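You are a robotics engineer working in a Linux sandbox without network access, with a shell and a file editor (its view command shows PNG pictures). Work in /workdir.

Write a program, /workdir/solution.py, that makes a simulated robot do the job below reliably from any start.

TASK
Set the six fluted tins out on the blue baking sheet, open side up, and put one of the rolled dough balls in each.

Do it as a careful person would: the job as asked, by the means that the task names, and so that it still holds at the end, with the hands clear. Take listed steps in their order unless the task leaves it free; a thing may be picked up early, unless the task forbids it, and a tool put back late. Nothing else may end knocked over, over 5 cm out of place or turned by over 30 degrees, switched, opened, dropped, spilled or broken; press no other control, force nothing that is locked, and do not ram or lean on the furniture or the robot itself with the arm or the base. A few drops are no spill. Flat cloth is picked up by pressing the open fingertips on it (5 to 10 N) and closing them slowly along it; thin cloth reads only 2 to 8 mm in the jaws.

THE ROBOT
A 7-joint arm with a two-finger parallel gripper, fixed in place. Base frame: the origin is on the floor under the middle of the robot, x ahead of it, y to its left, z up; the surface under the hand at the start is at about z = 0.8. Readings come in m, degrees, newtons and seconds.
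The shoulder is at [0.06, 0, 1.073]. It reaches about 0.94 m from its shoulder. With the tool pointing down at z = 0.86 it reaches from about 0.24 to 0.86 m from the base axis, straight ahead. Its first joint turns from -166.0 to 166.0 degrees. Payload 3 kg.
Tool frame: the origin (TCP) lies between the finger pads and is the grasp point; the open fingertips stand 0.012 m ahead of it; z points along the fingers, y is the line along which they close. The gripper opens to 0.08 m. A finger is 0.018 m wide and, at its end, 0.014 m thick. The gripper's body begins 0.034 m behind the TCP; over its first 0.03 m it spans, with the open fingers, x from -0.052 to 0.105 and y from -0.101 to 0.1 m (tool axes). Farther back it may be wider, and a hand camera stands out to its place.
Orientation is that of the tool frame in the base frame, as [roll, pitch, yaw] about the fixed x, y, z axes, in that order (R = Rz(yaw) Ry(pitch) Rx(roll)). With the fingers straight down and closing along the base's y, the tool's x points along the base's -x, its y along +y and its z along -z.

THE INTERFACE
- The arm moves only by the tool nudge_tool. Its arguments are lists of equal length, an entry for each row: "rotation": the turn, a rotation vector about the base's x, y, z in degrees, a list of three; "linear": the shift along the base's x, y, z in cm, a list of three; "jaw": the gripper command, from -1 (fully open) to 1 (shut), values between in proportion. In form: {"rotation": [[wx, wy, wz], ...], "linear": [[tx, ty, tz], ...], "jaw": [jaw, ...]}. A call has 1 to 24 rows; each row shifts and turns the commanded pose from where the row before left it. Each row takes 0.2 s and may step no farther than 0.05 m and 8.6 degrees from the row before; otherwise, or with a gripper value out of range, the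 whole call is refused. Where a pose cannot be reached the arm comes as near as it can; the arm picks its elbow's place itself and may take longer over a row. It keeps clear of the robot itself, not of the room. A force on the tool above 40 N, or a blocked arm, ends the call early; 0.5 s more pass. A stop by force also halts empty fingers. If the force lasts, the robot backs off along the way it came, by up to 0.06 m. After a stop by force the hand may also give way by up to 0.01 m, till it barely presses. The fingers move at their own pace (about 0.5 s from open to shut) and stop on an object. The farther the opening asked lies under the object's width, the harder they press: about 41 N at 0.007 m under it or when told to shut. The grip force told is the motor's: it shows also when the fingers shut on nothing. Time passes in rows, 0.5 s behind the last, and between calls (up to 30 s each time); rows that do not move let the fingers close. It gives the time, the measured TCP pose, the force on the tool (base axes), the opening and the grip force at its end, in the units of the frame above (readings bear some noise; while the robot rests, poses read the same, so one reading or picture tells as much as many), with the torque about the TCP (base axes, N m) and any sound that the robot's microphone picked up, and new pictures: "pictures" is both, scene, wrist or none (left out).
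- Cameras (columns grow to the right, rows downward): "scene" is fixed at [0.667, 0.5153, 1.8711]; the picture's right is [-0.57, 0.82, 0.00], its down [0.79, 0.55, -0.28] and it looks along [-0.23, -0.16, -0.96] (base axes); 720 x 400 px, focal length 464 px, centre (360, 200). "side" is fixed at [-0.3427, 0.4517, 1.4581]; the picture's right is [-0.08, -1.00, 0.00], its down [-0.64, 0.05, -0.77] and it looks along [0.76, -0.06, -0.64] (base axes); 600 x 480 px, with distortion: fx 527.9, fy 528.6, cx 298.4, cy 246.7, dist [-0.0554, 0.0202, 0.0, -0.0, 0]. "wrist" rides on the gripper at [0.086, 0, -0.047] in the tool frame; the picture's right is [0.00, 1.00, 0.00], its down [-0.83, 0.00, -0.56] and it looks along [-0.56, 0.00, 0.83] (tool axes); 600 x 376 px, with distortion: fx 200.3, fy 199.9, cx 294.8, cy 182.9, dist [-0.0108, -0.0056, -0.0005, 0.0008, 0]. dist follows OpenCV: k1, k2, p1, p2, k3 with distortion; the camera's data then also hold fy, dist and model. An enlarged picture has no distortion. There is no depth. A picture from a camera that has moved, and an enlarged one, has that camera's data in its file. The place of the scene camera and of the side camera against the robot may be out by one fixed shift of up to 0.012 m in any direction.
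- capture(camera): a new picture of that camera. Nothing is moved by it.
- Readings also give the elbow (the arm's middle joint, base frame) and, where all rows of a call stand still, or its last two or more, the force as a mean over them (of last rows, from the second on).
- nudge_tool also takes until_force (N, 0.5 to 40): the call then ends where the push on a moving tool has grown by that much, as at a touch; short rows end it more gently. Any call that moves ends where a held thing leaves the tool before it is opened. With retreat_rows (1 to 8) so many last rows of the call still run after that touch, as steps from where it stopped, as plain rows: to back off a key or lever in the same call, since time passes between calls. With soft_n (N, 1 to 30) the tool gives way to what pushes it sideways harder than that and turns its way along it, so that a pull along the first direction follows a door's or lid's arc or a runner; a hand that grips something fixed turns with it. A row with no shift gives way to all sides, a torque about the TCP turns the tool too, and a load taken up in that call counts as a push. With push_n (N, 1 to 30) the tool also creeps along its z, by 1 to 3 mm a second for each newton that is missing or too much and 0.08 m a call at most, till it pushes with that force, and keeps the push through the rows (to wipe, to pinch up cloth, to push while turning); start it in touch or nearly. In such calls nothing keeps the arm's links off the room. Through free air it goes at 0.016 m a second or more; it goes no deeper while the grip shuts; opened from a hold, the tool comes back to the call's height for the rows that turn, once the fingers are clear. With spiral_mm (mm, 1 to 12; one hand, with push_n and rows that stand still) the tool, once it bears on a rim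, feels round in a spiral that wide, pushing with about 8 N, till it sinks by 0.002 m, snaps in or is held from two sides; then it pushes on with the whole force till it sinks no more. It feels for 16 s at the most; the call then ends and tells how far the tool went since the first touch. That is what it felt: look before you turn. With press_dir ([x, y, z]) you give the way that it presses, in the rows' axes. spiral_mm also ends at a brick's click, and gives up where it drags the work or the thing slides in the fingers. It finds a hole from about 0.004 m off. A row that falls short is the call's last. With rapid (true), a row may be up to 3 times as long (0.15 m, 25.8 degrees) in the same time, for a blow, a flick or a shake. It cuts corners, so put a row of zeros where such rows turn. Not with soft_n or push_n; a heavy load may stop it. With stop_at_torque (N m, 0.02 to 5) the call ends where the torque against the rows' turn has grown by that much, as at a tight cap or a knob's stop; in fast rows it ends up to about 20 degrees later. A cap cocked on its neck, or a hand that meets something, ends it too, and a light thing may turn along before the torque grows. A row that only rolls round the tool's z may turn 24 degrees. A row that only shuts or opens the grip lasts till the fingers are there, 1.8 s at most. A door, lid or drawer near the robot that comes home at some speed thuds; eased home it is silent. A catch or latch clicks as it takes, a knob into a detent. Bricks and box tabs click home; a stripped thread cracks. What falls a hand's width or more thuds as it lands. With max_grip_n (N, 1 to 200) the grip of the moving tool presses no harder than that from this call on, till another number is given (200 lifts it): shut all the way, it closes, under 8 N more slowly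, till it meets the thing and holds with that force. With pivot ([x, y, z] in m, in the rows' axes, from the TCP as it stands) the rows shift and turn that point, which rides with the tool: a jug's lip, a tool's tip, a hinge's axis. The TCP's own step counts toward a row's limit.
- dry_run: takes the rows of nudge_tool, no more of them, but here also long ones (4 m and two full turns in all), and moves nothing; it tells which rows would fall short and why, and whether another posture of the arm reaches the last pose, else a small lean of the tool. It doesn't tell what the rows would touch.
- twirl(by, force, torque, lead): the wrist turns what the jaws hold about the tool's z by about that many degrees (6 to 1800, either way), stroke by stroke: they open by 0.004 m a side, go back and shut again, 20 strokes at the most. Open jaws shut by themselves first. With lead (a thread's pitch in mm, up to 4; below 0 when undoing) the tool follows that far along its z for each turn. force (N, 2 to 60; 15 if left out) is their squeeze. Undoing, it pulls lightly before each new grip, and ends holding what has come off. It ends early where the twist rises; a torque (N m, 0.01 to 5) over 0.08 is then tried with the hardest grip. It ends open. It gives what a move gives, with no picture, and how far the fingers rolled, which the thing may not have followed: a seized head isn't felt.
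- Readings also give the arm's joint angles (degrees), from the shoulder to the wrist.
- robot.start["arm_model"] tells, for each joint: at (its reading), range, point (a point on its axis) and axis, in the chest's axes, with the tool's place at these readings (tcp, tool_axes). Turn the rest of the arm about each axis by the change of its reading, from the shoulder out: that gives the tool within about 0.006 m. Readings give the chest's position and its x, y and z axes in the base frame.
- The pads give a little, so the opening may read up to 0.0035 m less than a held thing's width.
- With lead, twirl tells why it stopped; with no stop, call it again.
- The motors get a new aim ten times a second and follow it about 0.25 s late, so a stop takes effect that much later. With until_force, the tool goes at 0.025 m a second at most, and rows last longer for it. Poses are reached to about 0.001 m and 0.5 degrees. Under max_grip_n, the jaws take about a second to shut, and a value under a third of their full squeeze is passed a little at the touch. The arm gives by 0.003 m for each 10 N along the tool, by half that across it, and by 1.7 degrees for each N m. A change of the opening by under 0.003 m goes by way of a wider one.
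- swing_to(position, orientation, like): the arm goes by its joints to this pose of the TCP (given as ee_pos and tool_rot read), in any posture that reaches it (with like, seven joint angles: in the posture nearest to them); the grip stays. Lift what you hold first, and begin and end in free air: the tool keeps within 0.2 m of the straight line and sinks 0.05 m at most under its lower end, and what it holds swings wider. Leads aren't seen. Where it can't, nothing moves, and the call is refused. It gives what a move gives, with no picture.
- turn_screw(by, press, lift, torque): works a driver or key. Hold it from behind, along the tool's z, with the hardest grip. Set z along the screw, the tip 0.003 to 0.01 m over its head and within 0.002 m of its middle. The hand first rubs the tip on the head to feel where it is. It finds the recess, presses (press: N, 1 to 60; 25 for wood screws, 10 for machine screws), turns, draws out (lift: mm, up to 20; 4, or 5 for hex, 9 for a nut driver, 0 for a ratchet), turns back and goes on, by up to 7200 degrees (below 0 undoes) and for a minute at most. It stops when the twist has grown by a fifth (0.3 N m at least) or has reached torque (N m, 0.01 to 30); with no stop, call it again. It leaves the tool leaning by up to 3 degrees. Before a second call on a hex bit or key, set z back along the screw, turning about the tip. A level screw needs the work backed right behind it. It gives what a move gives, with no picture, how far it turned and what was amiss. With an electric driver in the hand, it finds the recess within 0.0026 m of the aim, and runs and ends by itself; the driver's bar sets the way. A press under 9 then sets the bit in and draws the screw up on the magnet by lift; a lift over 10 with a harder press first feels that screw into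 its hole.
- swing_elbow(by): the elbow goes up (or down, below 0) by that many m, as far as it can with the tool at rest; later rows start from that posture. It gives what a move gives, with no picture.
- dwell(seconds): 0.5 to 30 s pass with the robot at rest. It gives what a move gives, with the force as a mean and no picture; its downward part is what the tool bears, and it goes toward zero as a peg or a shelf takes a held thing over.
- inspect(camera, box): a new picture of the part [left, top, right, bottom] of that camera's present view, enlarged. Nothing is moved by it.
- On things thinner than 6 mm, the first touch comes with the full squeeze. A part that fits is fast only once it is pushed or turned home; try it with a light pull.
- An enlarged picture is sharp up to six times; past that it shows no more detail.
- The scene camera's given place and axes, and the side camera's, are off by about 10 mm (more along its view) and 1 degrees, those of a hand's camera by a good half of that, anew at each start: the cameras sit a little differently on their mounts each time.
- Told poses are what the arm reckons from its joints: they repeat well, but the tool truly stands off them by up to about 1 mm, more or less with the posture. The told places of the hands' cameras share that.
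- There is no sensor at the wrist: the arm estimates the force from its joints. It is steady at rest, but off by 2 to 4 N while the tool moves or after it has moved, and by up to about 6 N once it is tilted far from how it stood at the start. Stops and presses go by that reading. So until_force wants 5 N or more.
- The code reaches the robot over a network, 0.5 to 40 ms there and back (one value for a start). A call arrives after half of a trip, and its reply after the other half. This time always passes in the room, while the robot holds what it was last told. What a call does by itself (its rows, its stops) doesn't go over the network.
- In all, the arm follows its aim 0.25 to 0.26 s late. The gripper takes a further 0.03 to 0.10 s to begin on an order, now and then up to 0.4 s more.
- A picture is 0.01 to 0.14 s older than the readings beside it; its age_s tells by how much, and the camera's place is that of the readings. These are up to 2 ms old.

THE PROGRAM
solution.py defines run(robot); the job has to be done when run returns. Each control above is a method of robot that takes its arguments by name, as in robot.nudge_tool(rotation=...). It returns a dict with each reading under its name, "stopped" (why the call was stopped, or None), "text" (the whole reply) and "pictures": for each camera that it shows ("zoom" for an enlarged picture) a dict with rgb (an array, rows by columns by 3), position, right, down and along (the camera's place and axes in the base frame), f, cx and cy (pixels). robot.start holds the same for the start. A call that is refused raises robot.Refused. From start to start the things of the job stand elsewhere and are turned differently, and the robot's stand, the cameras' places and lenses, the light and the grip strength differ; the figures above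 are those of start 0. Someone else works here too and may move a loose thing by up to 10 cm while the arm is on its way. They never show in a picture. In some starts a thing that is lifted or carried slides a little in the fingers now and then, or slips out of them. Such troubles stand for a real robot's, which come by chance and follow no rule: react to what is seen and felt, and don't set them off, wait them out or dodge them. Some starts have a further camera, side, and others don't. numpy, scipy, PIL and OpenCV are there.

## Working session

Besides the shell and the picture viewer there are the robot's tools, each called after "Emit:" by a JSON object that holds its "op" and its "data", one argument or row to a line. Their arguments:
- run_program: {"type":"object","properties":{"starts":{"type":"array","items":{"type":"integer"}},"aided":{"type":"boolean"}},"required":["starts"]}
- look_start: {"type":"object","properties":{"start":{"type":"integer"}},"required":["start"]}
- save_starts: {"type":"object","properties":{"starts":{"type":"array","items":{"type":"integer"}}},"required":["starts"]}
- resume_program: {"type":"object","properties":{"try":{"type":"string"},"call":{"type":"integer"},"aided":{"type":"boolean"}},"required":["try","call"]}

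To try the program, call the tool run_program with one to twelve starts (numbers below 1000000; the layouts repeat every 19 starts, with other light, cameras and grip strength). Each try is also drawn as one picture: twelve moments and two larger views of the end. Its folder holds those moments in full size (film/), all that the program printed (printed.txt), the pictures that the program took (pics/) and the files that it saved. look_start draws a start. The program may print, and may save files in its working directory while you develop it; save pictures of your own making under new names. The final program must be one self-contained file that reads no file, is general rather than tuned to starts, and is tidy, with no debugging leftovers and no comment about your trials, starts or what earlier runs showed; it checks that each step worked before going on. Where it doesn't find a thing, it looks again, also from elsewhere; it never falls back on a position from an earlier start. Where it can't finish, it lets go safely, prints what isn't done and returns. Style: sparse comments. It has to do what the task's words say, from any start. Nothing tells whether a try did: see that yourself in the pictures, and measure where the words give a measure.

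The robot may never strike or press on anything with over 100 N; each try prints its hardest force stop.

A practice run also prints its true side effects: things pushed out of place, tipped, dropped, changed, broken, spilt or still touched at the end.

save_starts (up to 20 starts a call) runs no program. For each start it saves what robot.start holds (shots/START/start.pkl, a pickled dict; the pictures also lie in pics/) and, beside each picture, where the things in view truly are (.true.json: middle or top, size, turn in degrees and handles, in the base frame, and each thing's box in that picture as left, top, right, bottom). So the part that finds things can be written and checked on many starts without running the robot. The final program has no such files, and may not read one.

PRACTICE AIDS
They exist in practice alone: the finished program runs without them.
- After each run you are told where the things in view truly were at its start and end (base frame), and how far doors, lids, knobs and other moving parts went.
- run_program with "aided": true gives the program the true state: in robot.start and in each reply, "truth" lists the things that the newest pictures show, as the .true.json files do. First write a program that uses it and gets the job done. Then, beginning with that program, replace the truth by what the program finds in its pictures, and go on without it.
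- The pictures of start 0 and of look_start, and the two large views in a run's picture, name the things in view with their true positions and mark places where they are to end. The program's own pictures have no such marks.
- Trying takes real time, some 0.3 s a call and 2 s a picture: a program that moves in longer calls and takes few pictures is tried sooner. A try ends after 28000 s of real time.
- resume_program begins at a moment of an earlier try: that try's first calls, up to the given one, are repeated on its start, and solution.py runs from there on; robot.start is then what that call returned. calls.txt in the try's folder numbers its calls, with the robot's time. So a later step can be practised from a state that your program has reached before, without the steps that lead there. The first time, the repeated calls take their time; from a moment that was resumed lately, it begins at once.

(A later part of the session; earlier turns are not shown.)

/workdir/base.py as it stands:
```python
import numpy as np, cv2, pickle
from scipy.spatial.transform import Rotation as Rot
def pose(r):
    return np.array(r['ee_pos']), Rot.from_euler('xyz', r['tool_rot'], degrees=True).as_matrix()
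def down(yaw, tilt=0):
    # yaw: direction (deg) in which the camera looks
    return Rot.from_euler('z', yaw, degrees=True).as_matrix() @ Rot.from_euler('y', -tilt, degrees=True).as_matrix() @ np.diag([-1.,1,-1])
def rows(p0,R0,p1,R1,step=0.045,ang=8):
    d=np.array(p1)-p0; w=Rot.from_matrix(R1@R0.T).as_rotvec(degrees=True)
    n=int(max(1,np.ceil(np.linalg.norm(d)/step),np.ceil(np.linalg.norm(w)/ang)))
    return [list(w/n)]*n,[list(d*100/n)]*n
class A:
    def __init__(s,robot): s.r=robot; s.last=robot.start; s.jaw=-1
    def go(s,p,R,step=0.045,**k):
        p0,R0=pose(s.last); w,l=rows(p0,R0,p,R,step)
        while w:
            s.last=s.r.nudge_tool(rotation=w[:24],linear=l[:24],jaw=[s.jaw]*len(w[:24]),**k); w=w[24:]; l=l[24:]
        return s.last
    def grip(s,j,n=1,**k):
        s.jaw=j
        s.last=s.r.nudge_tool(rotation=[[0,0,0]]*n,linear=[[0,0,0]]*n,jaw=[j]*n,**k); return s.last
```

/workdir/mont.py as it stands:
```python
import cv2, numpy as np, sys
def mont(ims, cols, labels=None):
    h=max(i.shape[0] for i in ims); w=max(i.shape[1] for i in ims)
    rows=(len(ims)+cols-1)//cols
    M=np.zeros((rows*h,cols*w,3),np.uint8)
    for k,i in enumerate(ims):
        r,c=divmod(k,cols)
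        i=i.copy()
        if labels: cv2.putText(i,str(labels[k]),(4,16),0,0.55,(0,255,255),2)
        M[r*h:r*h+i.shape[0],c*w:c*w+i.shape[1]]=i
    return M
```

Emit:
{"op": "run_program", "data": {
  "starts": [0],
  "aided": true
}}

```text
start 0: the program ran to its end; ended at 14 s after 16 calls; force stops 0; side effects: none; picture: runs/002_start0/film.png
truly, at the start (base frame, m): blue baking sheet middle [0.672, 0.191, 0.804], turned -45.0 degrees; fluted tin middle [0.544, 0.627, 0.812], turned -129.0 degrees; fluted tin middle [0.605, 0.336, 0.816], turned 158.0 degrees; fluted tin middle [0.509, 0.421, 0.82], turned 163.0 degrees; fluted tin middle [0.625, 0.443, 0.82], turned -45.0 degrees; fluted tin middle [0.621, 0.571, 0.82], turned -45.0 degrees; fluted tin middle [0.698, 0.506, 0.82], turned 134.0 degrees; dough ball middle [0.319, 0.694, 0.818]; dough ball middle [0.323, 0.627, 0.819]; dough ball middle [0.399, 0.587, 0.82]; dough ball middle [0.458, 0.536, 0.82]; dough ball middle [0.211, 0.746, 0.819]; dough ball middle [0.255, 0.666, 0.82]; dough ball middle [0.343, 0.545, 0.817]; dough ball middle [0.139, 0.741, 0.819]; dough ball middle [0.176, 0.663, 0.82]
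truly, at the end (base frame, m): blue baking sheet middle [0.672, 0.191, 0.804], turned -45.0 degrees; fluted tin middle [0.544, 0.627, 0.812], turned -129.0 degrees; fluted tin middle [0.605, 0.336, 0.816], turned 158.0 degrees; fluted tin middle [0.509, 0.421, 0.82], turned 163.0 degrees; fluted tin middle [0.625, 0.443, 0.82], turned -45.0 degrees; fluted tin middle [0.621, 0.571, 0.82], turned -45.0 degrees; fluted tin middle [0.698, 0.506, 0.82], turned 134.0 degrees; dough ball middle [0.319, 0.694, 0.818]; dough ball middle [0.323, 0.627, 0.819]; dough ball middle [0.399, 0.587, 0.82]; dough ball middle [0.458, 0.536, 0.82]; dough ball middle [0.211, 0.746, 0.819]; dough ball middle [0.255, 0.666, 0.82]; dough ball middle [0.343, 0.545, 0.817]; dough ball middle [0.139, 0.741, 0.819]; dough ball middle [0.176, 0.663, 0.82]
237, 0.744, 0.814], [0.203, 0.772, 0.815], [0.187, 0.739, 0.815], [0.209, 0.72, 0.815]], 'top_z': 0.838}, {'name': 'dough ball', 'centre': [0.255, 0.666, 0.82], 'corners': [[0.271, 0.689, 0.82], [0.233, 0.682, 0.82], [0.241, 0.643, 0.82], [0.279, 0.651, 0.821]], 'top_z': 0.84}, {'name': 'dough ball', 'centre': [0.343, 0.545, 0.817], 'corners': [[0.363, 0.556, 0.818], [0.332, 0.567, 0.817], [0.319, 0.54, 0.813], [0.353, 0.524, 0.817]], 'top_z': 0.835}, {'name': 'dough ball', 'centre': [0.139, 0.741, 0.819], 'corners': [[0.157, 0.759, 0.819], [0.118, 0.754, 0.814], [0.121, 0.721, 0.819], [0.161, 0.727, 0.815]], 'top_z': 0.839}, {'name': 'dough ball', 'centre': [0.176, 0.663, 0.82], 'corners': [[0.201, 0.675, 0.821], [0.171, 0.691, 0.816], [0.151, 0.657, 0.815], [0.189, 0.638, 0.821]], 'top_z': 0.841}], 'pictures': {}}
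t: 3.6
ee_pos: [0.5087, 0.4208, 0.8794]
tool_rot: [-179.9, 0.1, -135.1]
contact_force: [-1.9, -1.5, 1.4]
torque: [0.17, -0.32, 0.07]
width: 0.08
finger_force: 0.1
joint angles: [38.9, 25.9, 4.4, 113.0, -3.1, 41.0, 0.4]
elbow: [0.221, 0.1381, 1.321]
joints allow a turn about the tool's z of: [150.0, -240.0]
chest position: [0.0001, 0.0001, 1.0729]
chest axes: [[1.0, 0.0, 0.0], [0.0, 1.0, 0.0], [0.0, 0.0, 1.0]]
t: 7.3
ee_pos: [0.5087, 0.4213, 0.9004]
tool_rot: [-180.0, 0.1, -44.9]
contact_force: [-1.7, -0.4, -0.4]
torque: [-0.02, -0.2, 0.02]
width: 0.08
finger_force: 0.1
joint angles: [24.7, 25.2, 19.4, 112.4, -11.5, 44.3, -84.4]
elbow: [0.2351, 0.111, 1.326]
joints allow a turn about the tool's z of: [240.0, -150.0]
chest position: [0.0001, 0.0001, 1.0729]
chest axes: [[1.0, 0.0, 0.0], [0.0, 1.0, 0.0], [0.0, 0.0, 1.0]]
taken
t: 8.5
ee_pos: [0.4002, 0.4495, 0.9292]
tool_rot: [179.9, 0.1, -45.1]
contact_force: [-0.3, -0.5, -0.3]
torque: [0.01, -0.02, 0.19]
width: 0.08
finger_force: 0.1
joint angles: [28.8, 14.8, 24.4, 123.4, -8.7, 43.5, -76.0]
elbow: [0.178, 0.1039, 1.3591]
joints allow a turn about the tool's z of: [200.0, -160.0]
chest position: [0.0002, 0.0001, 1.0729]
chest axes: [[1.0, 0.0, -0.0001], [0.0, 1.0, 0.0], [0.0001, 0.0, 1.0]]
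t: 14.5
ee_pos: [0.6195, 0.2511, 1.0005]
tool_rot: [-179.9, 0.1, 135.2]
contact_force: [-0.5, -1.3, 1.1]
torque: [0.0, -0.12, 0.08]
width: 0.08
finger_force: 0.0
joint angles: [26.9, 15.1, -2.9, 109.3, 0.8, 55.7, 68.4]
elbow: [0.206, 0.0699, 1.3569]
joints allow a turn about the tool's z of: [50.0, -280.0]
chest position: [0.0001, 0.0001, 1.0729]
chest axes: [[1.0, 0.0, 0.0], [0.0, 1.0, 0.0], [0.0, 0.0, 1.0]]
```

```bash
cd /workdir; ls -R runs/002_start0 | head -80; cat runs/002_start0/calls.txt | cut -c1-200; cut -c1-900 runs/002_start0/printed.txt | head -70
```

```text
runs/002_start0:
calls.txt
film
film.png
pics
printed.txt
solution.py

runs/002_start0/film:
00_0s.png
01_0s.png
02_7s.png
03_7s.png
04_7s.png
05_7s.png
06_14s.png
07_14s.png
08_14s.png
09_14s.png
10_14s.png
11_14s.png

runs/002_start0/pics:
000_scene.json
000_scene.png
000_side.json
000_side.png
000_wrist.json
000_wrist.png
001_zoom.json
001_zoom.png
002_zoom.json
002_zoom.png
003_zoom.json
003_zoom.png
004_wrist.json
004_wrist.png
005_zoom.json
005_zoom.png
007_wrist.json
007_wrist.png
008_zoom.json
008_zoom.png
009_scene.json
009_scene.png
009_wrist.json
009_wrist.png
010_side.json
010_side.png
011_zoom.json
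011_zoom.png
012_wrist.json
012_wrist.png
013_zoom.json
013_zoom.png
015_wrist.json
015_wrist.png
017_zoom.json
017_zoom.png
1 0.1 s inspect
2 0.1 s inspect
3 0.1 s inspect
4 1.9 s nudge_tool
5 1.9 s inspect
6 1.9 s dry_run
7 3.6 s nudge_tool
8 3.6 s inspect
9 7.3 s nudge_tool
10 7.3 s capture
11 7.3 s inspect
12 8.5 s nudge_tool
13 8.5 s inspect
14 11.6 s nudge_tool
15 14.5 s nudge_tool
16 14.5 s inspect
['Refused', 'start']
dict_keys(['stopped', 'text', 't', 'ee_pos', 'tool_rot', 'contact_force', 'torque', 'width', 'finger_force', 'joint angles', 'elbow', 'chest position', 'chest axes', 'truth', 'pictures', 'arm_model'])
<class 'list'> [{'name': 'blue baking sheet', 'centre': [0.672, 0.191, 0.804], 'size': [0.235, 0.34, 0.009], 'yaw': -45.0, 'tilt': 0, 'foot_top_z': [0.8, 0.809]}, {'name': 'fluted tin', 'centre': [0.544, 0.627, 0.812], 'size': [0.062, 0.062, 0.023], 'yaw': -129.0, 'tilt': 0, 'foot_top_z': [0.8, 0.823]}]
dict_keys(['stopped', 'text', '3.29 times; it has an f, cx and cy of its own', 'truth', 'pictures']) 3.29 times; it has an f, cx and cy of its own
{'position': array([-0.3427,  0.4517,  1.4581]), 'right': array([-0.0791, -0.9969,  0.    ]), 'down': array([-0.6404,  0.0508, -0.7663]), 'along': array([ 0.7639, -0.0606, -0.6424]), 'f': 1735.0, 'cx': 127.6, 'cy': 836.3, 'age_s': 0.017, 'rgb': (479, 600, 3)}
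{'position': array([0.667 , 0.5153, 1.8711]), 'right': array([-0.5707,  0.8211,  0.    ]), 'down': array([ 0.7877,  0.5475, -0.2826]), 'along': array([-0.232 , -0.1613, -0.9592]), 'f': 1236.6, 'cx': 333.3, 'cy': -53.3, 'age_s': 0.045, 'rgb': (400, 720, 3)}
{'position': array([0.3718, 0.3222, 1.1546]), 'right': array([-0.0032,  1.    , -0.0034]), 'down': array([0.8259, 0.0046, 0.5637]), 'along': array([ 0.5637, -0.0011, -0.8259]), 'f': 285.6, 'cx': 292.6, 'cy': 45.0, 'age_s': 0.023, 'rgb': (377, 600, 3)}
t: 1.9
ee_pos: [0.5503, 0.3997, 0.9505]
tool_rot: [-179.9, -0.2, -134.8]
contact_force: [-1.1, 0.2, 0.5]
torque: [-0.12, -0.21, 0.14]
width: 0.08
finger_force: 0.0
joint angles: [36.0, 22.1, 3.5, 106.8, -1.9, 51.3, -4.8]
elbow: [0.215, 0.1191, 1.3349]
joints allow a turn about the tool's z of: [130.0, -230.0]
chest position: [-0.0, 0.0, 1.0729]
chest axes: [[1.0, 0.0, 0.0001], [0.0, 1.0, 0.0001], [-0.0001, -0.0001, 1.0]]
dict_keys(['stopped', 'text', 't', 'ee_pos', 'tool_rot', 'contact_force', 'torque', 'width', 'finger_force', 'joint angles', 'elbow', "joints allow a turn about the tool's z of", 'chest position', 'chest axes', 'truth', 'pictures'])
{'stopped': None, 'text': 'would fall short: row 2 (row 2: the arm is stretched; short by 0.107 m and 0.0 degrees; no clear posture reaches the last pose from here)', 'would fall short': 'row 2 (row 2: the arm is stretched; short by 0.107 m and 0.0 degrees; no clear posture reaches the last pose from here)', 'truth': [{'name': 'blue baking sheet', 'centre': [0.672, 0.191, 0.804], 'size': [0.235, 0.34, 0.009], 'yaw': -45.0, 'tilt': 0, 'foot_top_z': [0.8, 0.809]}, {'name': 'fluted tin', 'centre': [0.544, 0.627, 0.812], 'size': [0.062, 0.062, 0.023], 'yaw': -129.0, 'tilt': 0, 'foot_top_z': [0.8, 0.823]}, {'name': 'fluted tin', 'centre':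 [0.605, 0.336, 0.816], 'size': [0.062, 0.062, 0.023], 'yaw': 158.0, 'tilt': 13, 'foot_top_z': [0.796, 0.836]}, {'name': 'fluted tin', 'centre': [0.509, 0.421, 0.82], 'size': [0.062, 0.062, 0.023], 'yaw': 163.0, 'tilt': 0, 'foot_top_z': [0.808, 0.831]}, {'nam
t: 3.6
ee_pos: [0.5087, 0.4208, 0.8794]
tool_rot: [-179.9, 0.1, -135.1]
contact_force: [-1.9, -1.5, 1.4]
torque: [0.17, -0.32, 0.07]
width: 0.08
finger_force: 0.1
joint angles: [38.9, 25.9, 4.4, 113.0, -3.1, 41.0, 0.4]
elbow: [0.221, 0.1381, 1.321]
joints allow a turn about the tool's z of: [150.0, -240.0]
chest position: [0.0001, 0.0001, 1.0729]
chest axes: [[1.0, 0.0, 0.0], [0.0, 1.0, 0.0], [0.0, 0.0, 1.0]]
t: 7.3
ee_pos: [0.5087, 0.4213, 0.9004]
tool_rot: [-180.0, 0.1, -44.9]
contact_force: [-1.7, -0.4, -0.4]
torque: [-0.02, -0.2, 0.02]
width: 0.08
finger_force: 0.1
joint angles: [24.7, 25.2, 19.4, 112.4, -11.5, 44.3, -84.4]
elbow: [0.2351, 0.111, 1.326]
joints allow a turn about the tool's z of: [240.0, -150.0]
chest position: [0.0001, 0.0001, 1.0729]
chest axes: [[1.0, 0.0, 0.0], [0.0, 1.0, 0.0], [0.0, 0.0, 1.0]]
taken
t: 8.5
ee_pos: [0.4002, 0.4495, 0.9292]
tool_rot: [179.9, 0.1, -45.1]
contact_force: [-0.3, -0.5, -0.3]
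torque: [0.01, -0.02, 0.19]
width: 0.08
finger_force: 0.1
joint angles: [28.8, 14.8, 24.4, 123.4, -8.7, 43.5, -76.0]
elbow: [0.178, 0.1039, 1.3591]
joints allow a turn about the tool's z of: [200.0, -160.0]
chest position: [0.0002, 0.0001, 1.0729]
chest axes: [[1.0, 0.0, -0.0001], [0.0, 1.0, 0.0], [0.0001, 0.0, 1.0]]
t: 14.5
ee_pos: [0.6195, 0.2511, 1.0005]
tool_rot: [-179.9, 0.1, 135.2]
contact_force: [-0.5, -1.3, 1.1]
torque: [0.0, -0.12, 0.08]
width: 0.08
finger_force: 0.0
joint angles: [26.9, 15.1, -2.9, 109.3, 0.8, 55.7, 68.4]
elbow: [0.206, 0.0699, 1.3569]
joints allow a turn about the tool's z of: [50.0, -280.0]
chest position: [0.0001, 0.0001, 1.0729]
chest axes: [[1.0, 0.0, 0.0], [0.0, 1.0, 0.0], [0.0, 0.0, 1.0]]
```

View /workdir/runs/002_start0/film.png

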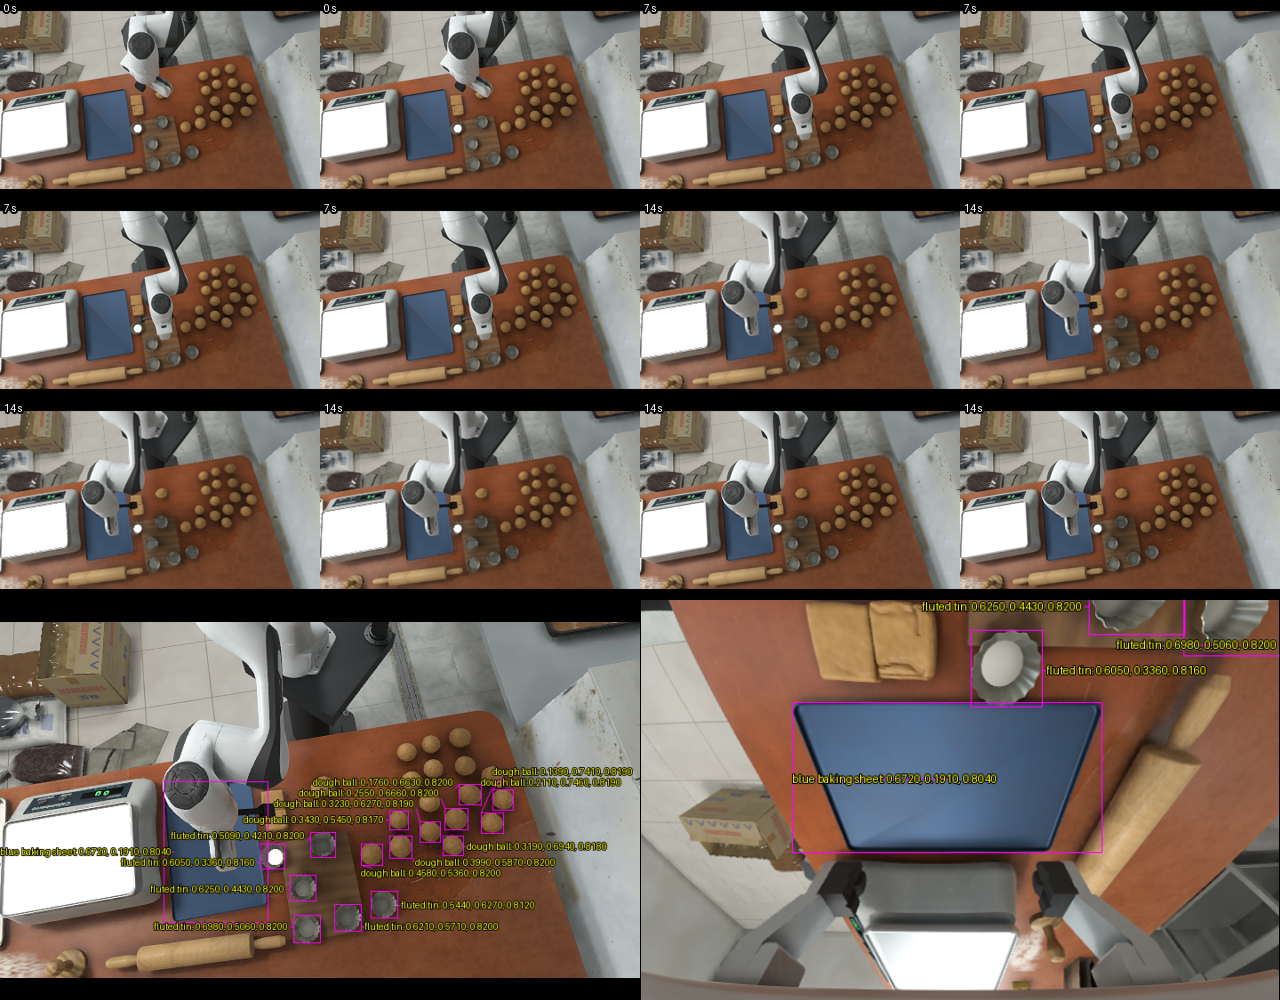

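```bash
cd /workdir; python3 -c "
import cv2
from mont import mont
P='runs/002_start0/pics/'
n=['001_zoom','002_zoom','003_zoom','004_wrist','005_zoom','007_wrist']
cv2.imwrite('tmp/a.png',mont([cv2.imread(P+x+'.png') for x in n],2,n))
n=['008_zoom','009_wrist','011_zoom','012_wrist','013_zoom','017_zoom']
cv2.imwrite('tmp/b.png',mont([cv2.imread(P+x+'.png') for x in n],2,n))
"
```

```text
(no output)
```

View /workdir/tmp/a.png

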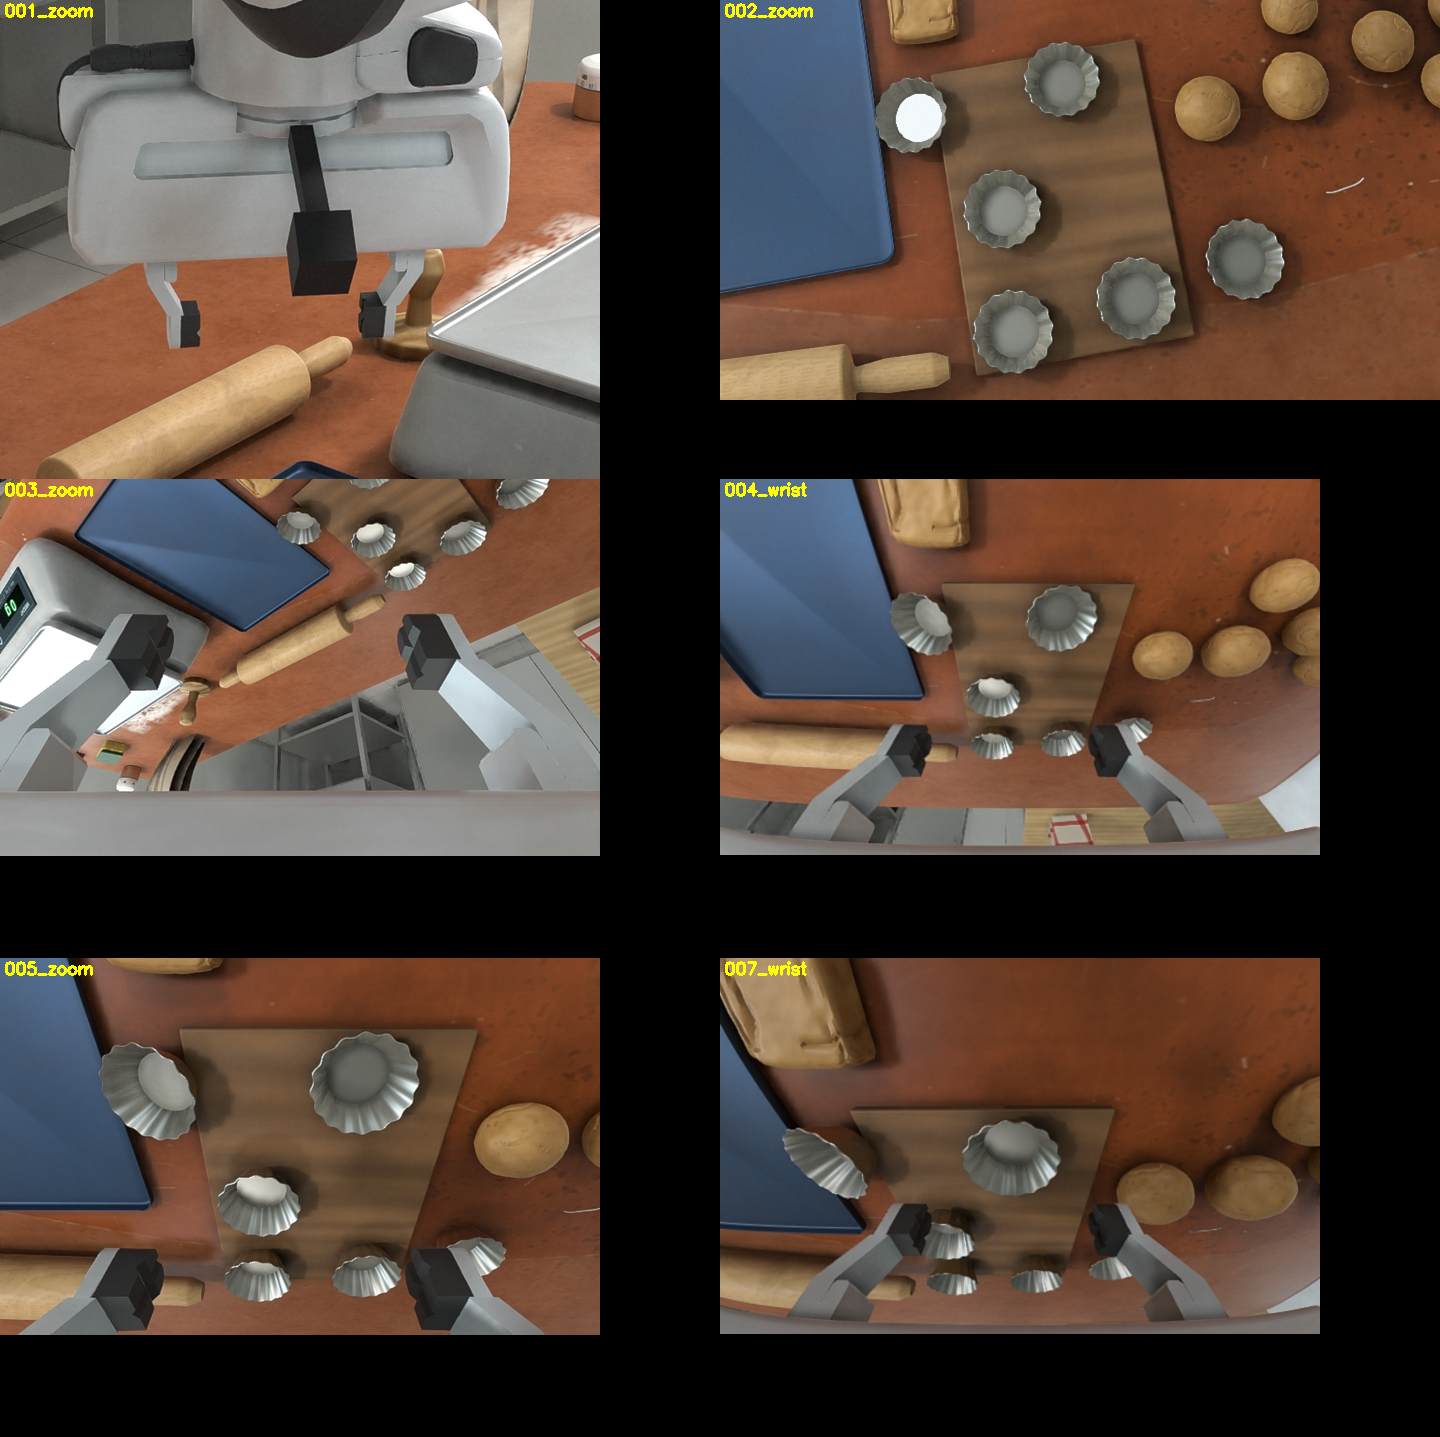

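View /workdir/tmp/b.png

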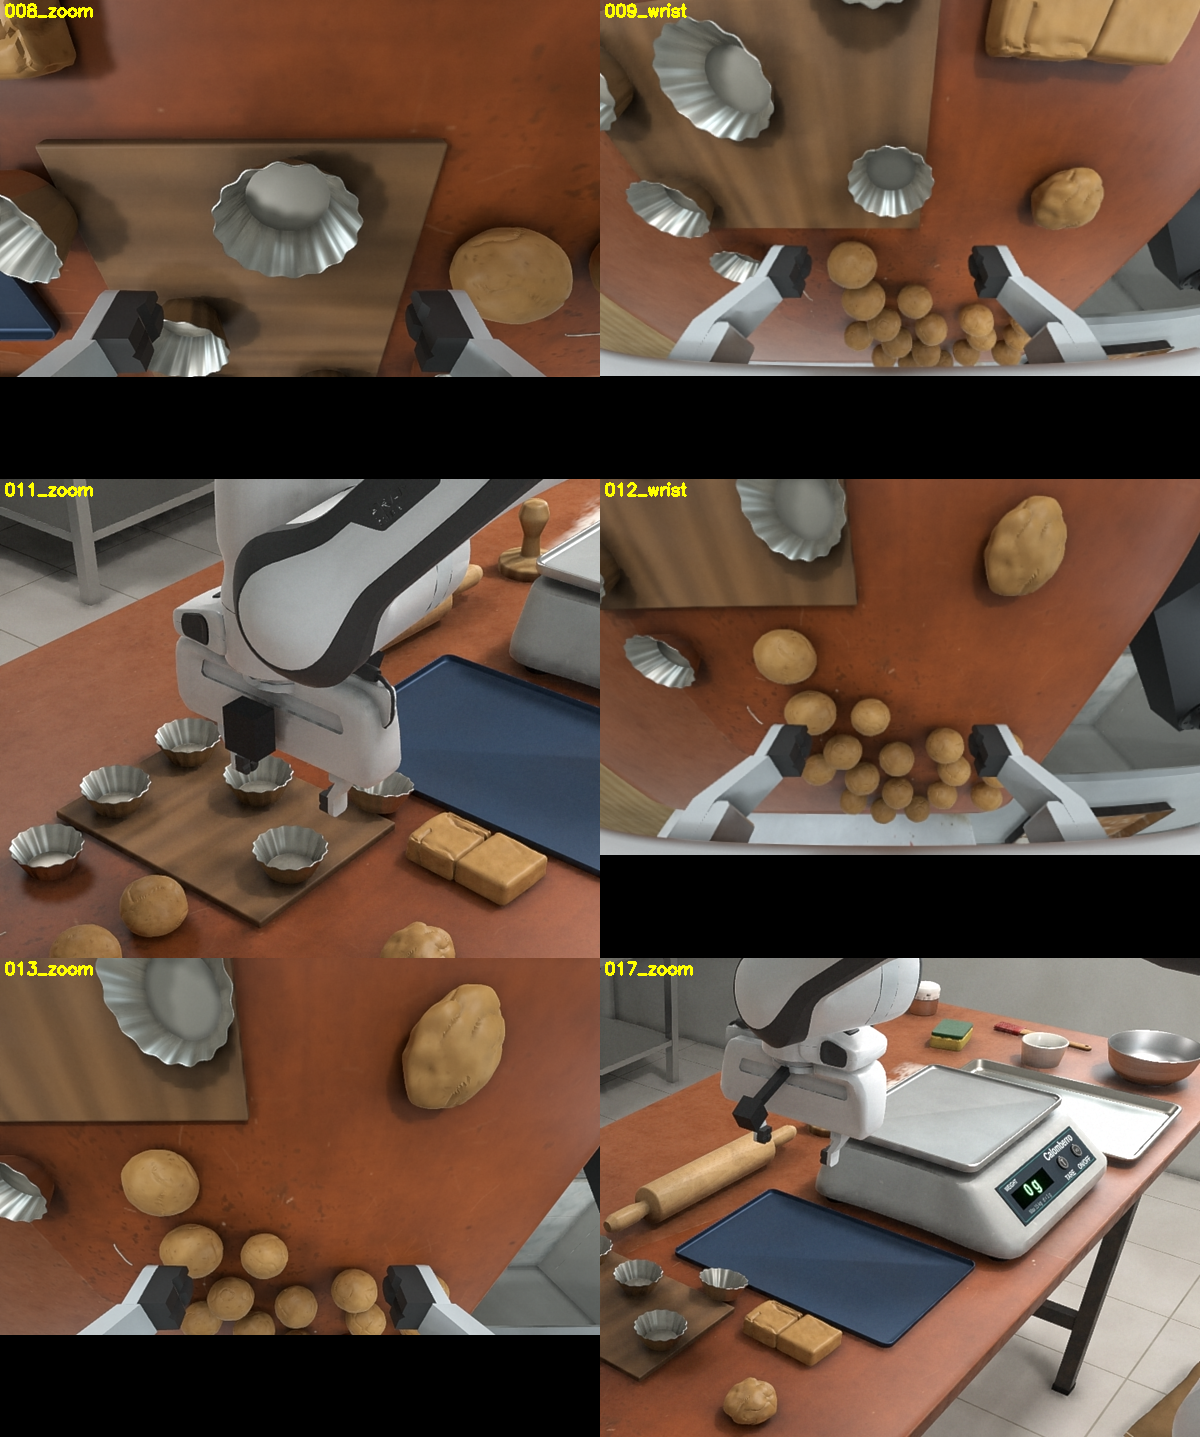

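```bash
cd /workdir; cat base.py > solution.py; cat >> solution.py <<'E'
def show(tag,r):
    print(tag,r['t'],r['ee_pos'],r['tool_rot'],'F',r['contact_force'],'w',r['width'],r['finger_force'],r['stopped'],[l for l in r['text'].split('\n') if l.split(':')[0] not in ('t','ee_pos','tool_rot','contact_force','torque','width','finger_force','joint angles','elbow','chest position','chest axes',"joints allow a turn about the tool's z of")])
def near(r,p):
    for t in r['truth']:
        if np.hypot(t['centre'][0]-p[0],t['centre'][1]-p[1])<0.04 and 'sheet' not in t['name']: print('    ',{k:v for k,v in t.items() if k!='corners'})
def run(robot):
    a=A(robot)
    def tin(p,yaw,zr,q,F):
        R=down(yaw)
        a.go([*p,0.93],R,pictures='none')
        show('hover',a.go([*p,0.88],R,pictures='none'))
        show('down',a.go([*p,zr-0.003],R,until_force=8,pictures='none'))
        show('grip',a.grip(1,max_grip_n=F,pictures='wrist')); near(a.last,p)
        show('lift',a.go([*p,0.875],R,pictures='wrist')); near(a.last,p)
        R=down(-45)
        show('carry',a.go([*q,0.875],R,pictures='wrist')); near(a.last,q)
        show('low',a.go([*q,0.835],R,pictures='none'))
        show('touch',a.go([*q,0.81],R,step=0.002,until_force=5,pictures='wrist')); near(a.last,q)
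        show('open',a.grip(-1,pictures='none'))
        show('up',a.go([*q,0.89],R,pictures='wrist')); near(a.last,q)
    c=np.array([0.672,0.191]); X=np.array([1,1])/2**.5; Y=np.array([-1,1])/2**.5
    q1=c-0.035*Y; q2=c-0.035*Y-0.105*X; q3=c-0.035*Y+0.105*X
    tin([0.509,0.421],45,0.831,q1,10)
    tin([0.625,0.443],-45,0.831,q3,20)
    tin([0.605,0.336],-45,0.827,q2,10)
    def ball(p,yaw,z,q,F):
        R=down(yaw)
        a.go([*p,0.9],R,pictures='wrist')
        show('down',a.go([*p,z],R,until_force=8,pictures='none'))
        show('grip',a.grip(1,max_grip_n=F,pictures='wrist')); near(a.last,p)
        show('lift',a.go([*p,0.885],R,until_force=8,pictures='wrist')); near(a.last,p)
        if a.last['stopped']:
            a.grip(-1); a.go([*p,0.9],R); return
        R=down(-45)
        show('carry',a.go([*q,0.885],R,pictures='wrist')); near(a.last,q)
        show('low',a.go([*q,0.85],R,pictures='none'))
        show('touch',a.go([*q,0.83],R,step=0.002,until_force=5,pictures='wrist')); near(a.last,q)
        robot.inspect(camera='side',box=[300,100,480,240])
        show('open',a.grip(-1,pictures='none'))
        show('up',a.go([*q,0.90],R,pictures='wrist')); near(a.last,q)
    ball([0.458,0.536],135,0.826,q1,4)
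    ball([0.399,0.587],135,0.826,q2,6)
    # a ball without a label
    cam=robot.start['pictures']['scene']
    def hit(u,v):
        d=cam['along']+cam['right']*(u-cam['cx'])/cam['f']+cam['down']*(v-cam['cy'])/cam['f']
        return cam['position']+d*(0.82-cam['position'][2])/d[2]
    off=np.array([0.343,0.545,0.82])-hit(448.5,222.5)
    for uv in [(462,178),(457,146),(484,137),(487,164),(483,202),(517,130),(523,161),(551,174),(360,187)]: print(uv,hit(*uv)+off)
    p=(hit(462,178)+off)[:2]
    ball(p,45,0.826,q3,4)
    a.go([0.45,0.3,1.1],down(0),pictures='both')
    robot.inspect(camera='scene',box=[170,160,350,350])
E
```

```text
(no output)
```

Emit:
{"op": "run_program", "data": {
  "starts": [0],
  "aided": true
}}

```text
start 0: the program ran to its end; ended at 126 s after 70 calls; force stops 0; side effects: none; picture: runs/003_start0/film.png
truly, at the start (base frame, m): blue baking sheet middle [0.672, 0.191, 0.804], turned -45.0 degrees; fluted tin middle [0.544, 0.627, 0.812], turned -129.0 degrees; fluted tin middle [0.605, 0.336, 0.816], turned 158.0 degrees; fluted tin middle [0.509, 0.421, 0.82], turned 163.0 degrees; fluted tin middle [0.625, 0.443, 0.82], turned -45.0 degrees; fluted tin middle [0.621, 0.571, 0.82], turned -45.0 degrees; fluted tin middle [0.698, 0.506, 0.82], turned 134.0 degrees; dough ball middle [0.319, 0.694, 0.818]; dough ball middle [0.323, 0.627, 0.819]; dough ball middle [0.399, 0.587, 0.82]; dough ball middle [0.458, 0.536, 0.82]; dough ball middle [0.211, 0.746, 0.819]; dough ball middle [0.255, 0.666, 0.82]; dough ball middle [0.343, 0.545, 0.817]; dough ball middle [0.139, 0.741, 0.819]; dough ball middle [0.176, 0.663, 0.82]
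truly, at the end (base frame, m): blue baking sheet middle [0.672, 0.191, 0.804], turned -45.0 degrees; fluted tin middle [0.544, 0.627, 0.812], turned -129.0 degrees; fluted tin middle [0.624, 0.091, 0.816], turned 158.0 degrees; fluted tin middle [0.697, 0.166, 0.816], turned 73.0 degrees; fluted tin middle [0.771, 0.241, 0.816], turned -45.0 degrees; fluted tin middle [0.621, 0.571, 0.82], turned -45.0 degrees; fluted tin middle [0.698, 0.506, 0.82], turned 134.0 degrees; dough ball middle [0.319, 0.694, 0.818]; dough ball middle [0.323, 0.627, 0.819]; dough ball middle [0.574, 0.199, 0.833]; dough ball middle [0.64, 0.237, 0.83]; dough ball middle [0.211, 0.746, 0.819]; dough ball middle [0.255, 0.666, 0.82]; dough ball middle [0.342, 0.545, 0.814]; dough ball middle [0.139, 0.741, 0.819]; dough ball middle [0.176, 0.663, 0.82]
0.23114724 0.51385551 0.82      ]
(457, 146) [0.16720618 0.46077894 0.82      ]
(484, 137) [0.10882665 0.50286422 0.82      ]
(487, 164) [0.16597516 0.54489615 0.82      ]
(483, 202) [0.25416388 0.58567798 0.82      ]
(517, 130) [0.04599992 0.56031423 0.82      ]
(523, 161) [0.10947786 0.61259196 0.82      ]
(551, 174) [0.10039432 0.68417149 0.82      ]
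(360, 187) [0.38928069 0.32606938 0.82      ]
down 110.0 [0.5687, 0.1999, 0.8836] [179.5, 0.3, 96.6] F [-1.7, 0.1, -1.3] w 0.08 0.1 None ['out of reach, approached as far as the arm can: row 1 (row 1: joint 7 at its end (1 is at the shoulder); short by 0.026 m and 7.0 degrees)']
grip 115.5 [0.5687, 0.2, 0.8835] [179.5, 0.4, 96.6] F [-2.2, -0.5, -1.5] w 0.0 8.3 None ['mean force: [-1.96, -0.36, -1.44]']
lift 116.3 [0.5679, 0.2001, 0.883] [179.6, 0.5, 97.0] F [-1.9, -1.1, -1.7] w 0.0 7.8 None ['out of reach, approached as far as the arm can: row 1 (row 1: joint 7 at its end (1 is at the shoulder); short by 0.026 m and 7.0 degrees)']
carry 117.0 [0.5677, 0.2002, 0.8826] [179.6, 0.6, 96.9] F [-1.8, -1.0, -1.7] w 0.0 7.9 None ['out of reach, approached as far as the arm can: row 1 (row 1: joint 7 at its end (1 is at the shoulder); short by 0.041 m and 8.0 degrees)']
     {'name': 'fluted tin', 'centre': [0.771, 0.241, 0.816], 'size': [0.062, 0.062, 0.023], 'yaw': -45.0, 'tilt': 0, 'foot_top_z': [0.804, 0.827]}
low 117.8 [0.5677, 0.2002, 0.8826] [179.6, 0.6, 96.9] F [-1.8, -1.1, -1.8] w 0.0 8.2 None ['out of reach, approached as far as the arm can: row 1 (row 1: joint 7 at its end (1 is at the shoulder); short by 0.042 m and 8.0 degrees)']
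touch 123.2 [0.5756, 0.2099, 0.8788] [179.2, 1.3, 96.9] F [0.0, 0.9, 0.7] w 0.0 7.5 None ['out of reach, approached as far as the arm can: row 3 (row 3: joint 2, 7 at its end (1 is at the shoulder); short by 0.004 m and 1.0 degrees)']
     {'name': 'fluted tin', 'centre': [0.771, 0.241, 0.816], 'size': [0.062, 0.062, 0.023], 'yaw': -45.0, 'tilt': 0, 'foot_top_z': [0.804, 0.827]}
open 124.3 [0.5763, 0.2104, 0.8787] [179.2, 1.4, 96.9] F [-0.1, 1.1, 0.7] w 0.0798 0.2 None ['mean force: [-0.07, 0.87, 0.84]']
up 125.1 [0.5773, 0.2101, 0.8792] [179.2, 1.4, 96.9] F [0.9, 0.5, -0.4] w 0.0798 0.2 None ['out of reach, approached as far as the arm can: row 1 (row 1: joint 7 at its end (1 is at the shoulder); short by 0.038 m and 7.0 degrees)']
     {'name': 'fluted tin', 'centre': [0.771, 0.241, 0.816], 'size': [0.062, 0.062, 0.023], 'yaw': -45.0, 'tilt': 0, 'foot_top_z': [0.804, 0.827]}
```

Emit:
{"op": "save_starts", "data": {
  "starts": [19,23,38,42,1000,1001,1002,1003,1004,1005,1006,1007,1008,1009,1010,1011,1012,1013,1014,1015]
}}

```text
shots/19: start.pkl, pics/000_scene.true.json, pics/000_wrist.true.json, pics/000_side.true.json
shots/23: start.pkl, pics/000_scene.true.json, pics/000_wrist.true.json, pics/000_side.true.json
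shots/38: start.pkl, pics/000_scene.true.json, pics/000_wrist.true.json, pics/000_side.true.json
shots/42: start.pkl, pics/000_scene.true.json, pics/000_wrist.true.json, pics/000_side.true.json
shots/1000: start.pkl, pics/000_scene.true.json, pics/000_wrist.true.json, pics/000_side.true.json
shots/1001: start.pkl, pics/000_scene.true.json, pics/000_wrist.true.json, pics/000_side.true.json
shots/1002: start.pkl, pics/000_scene.true.json, pics/000_wrist.true.json, pics/000_side.true.json
shots/1003: start.pkl, pics/000_scene.true.json, pics/000_wrist.true.json, pics/000_side.true.json
shots/1004: start.pkl, pics/000_scene.true.json, pics/000_wrist.true.json, pics/000_side.true.json
shots/1005: start.pkl, pics/000_scene.true.json, pics/000_wrist.true.json, pics/000_side.true.json
shots/1006: start.pkl, pics/000_scene.true.json, pics/000_wrist.true.json, pics/000_side.true.json
shots/1007: start.pkl, pics/000_scene.true.json, pics/000_wrist.true.json, pics/000_side.true.json
shots/1008: start.pkl, pics/000_scene.true.json, pics/000_wrist.true.json, pics/000_side.true.json
shots/1009: start.pkl, pics/000_scene.true.json, pics/000_wrist.true.json, pics/000_side.true.json
shots/1010: start.pkl, pics/000_scene.true.json, pics/000_wrist.true.json, pics/000_side.true.json
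shots/1011: start.pkl, pics/000_scene.true.json, pics/000_wrist.true.json, pics/000_side.true.json
shots/1012: start.pkl, pics/000_scene.true.json, pics/000_wrist.true.json, pics/000_side.true.json
shots/1013: start.pkl, pics/000_scene.true.json, pics/000_wrist.true.json, pics/000_side.true.json
shots/1014: start.pkl, pics/000_scene.true.json, pics/000_wrist.true.json, pics/000_side.true.json
shots/1015: start.pkl, pics/000_scene.true.json, pics/000_wrist.true.json, pics/000_side.true.json
```

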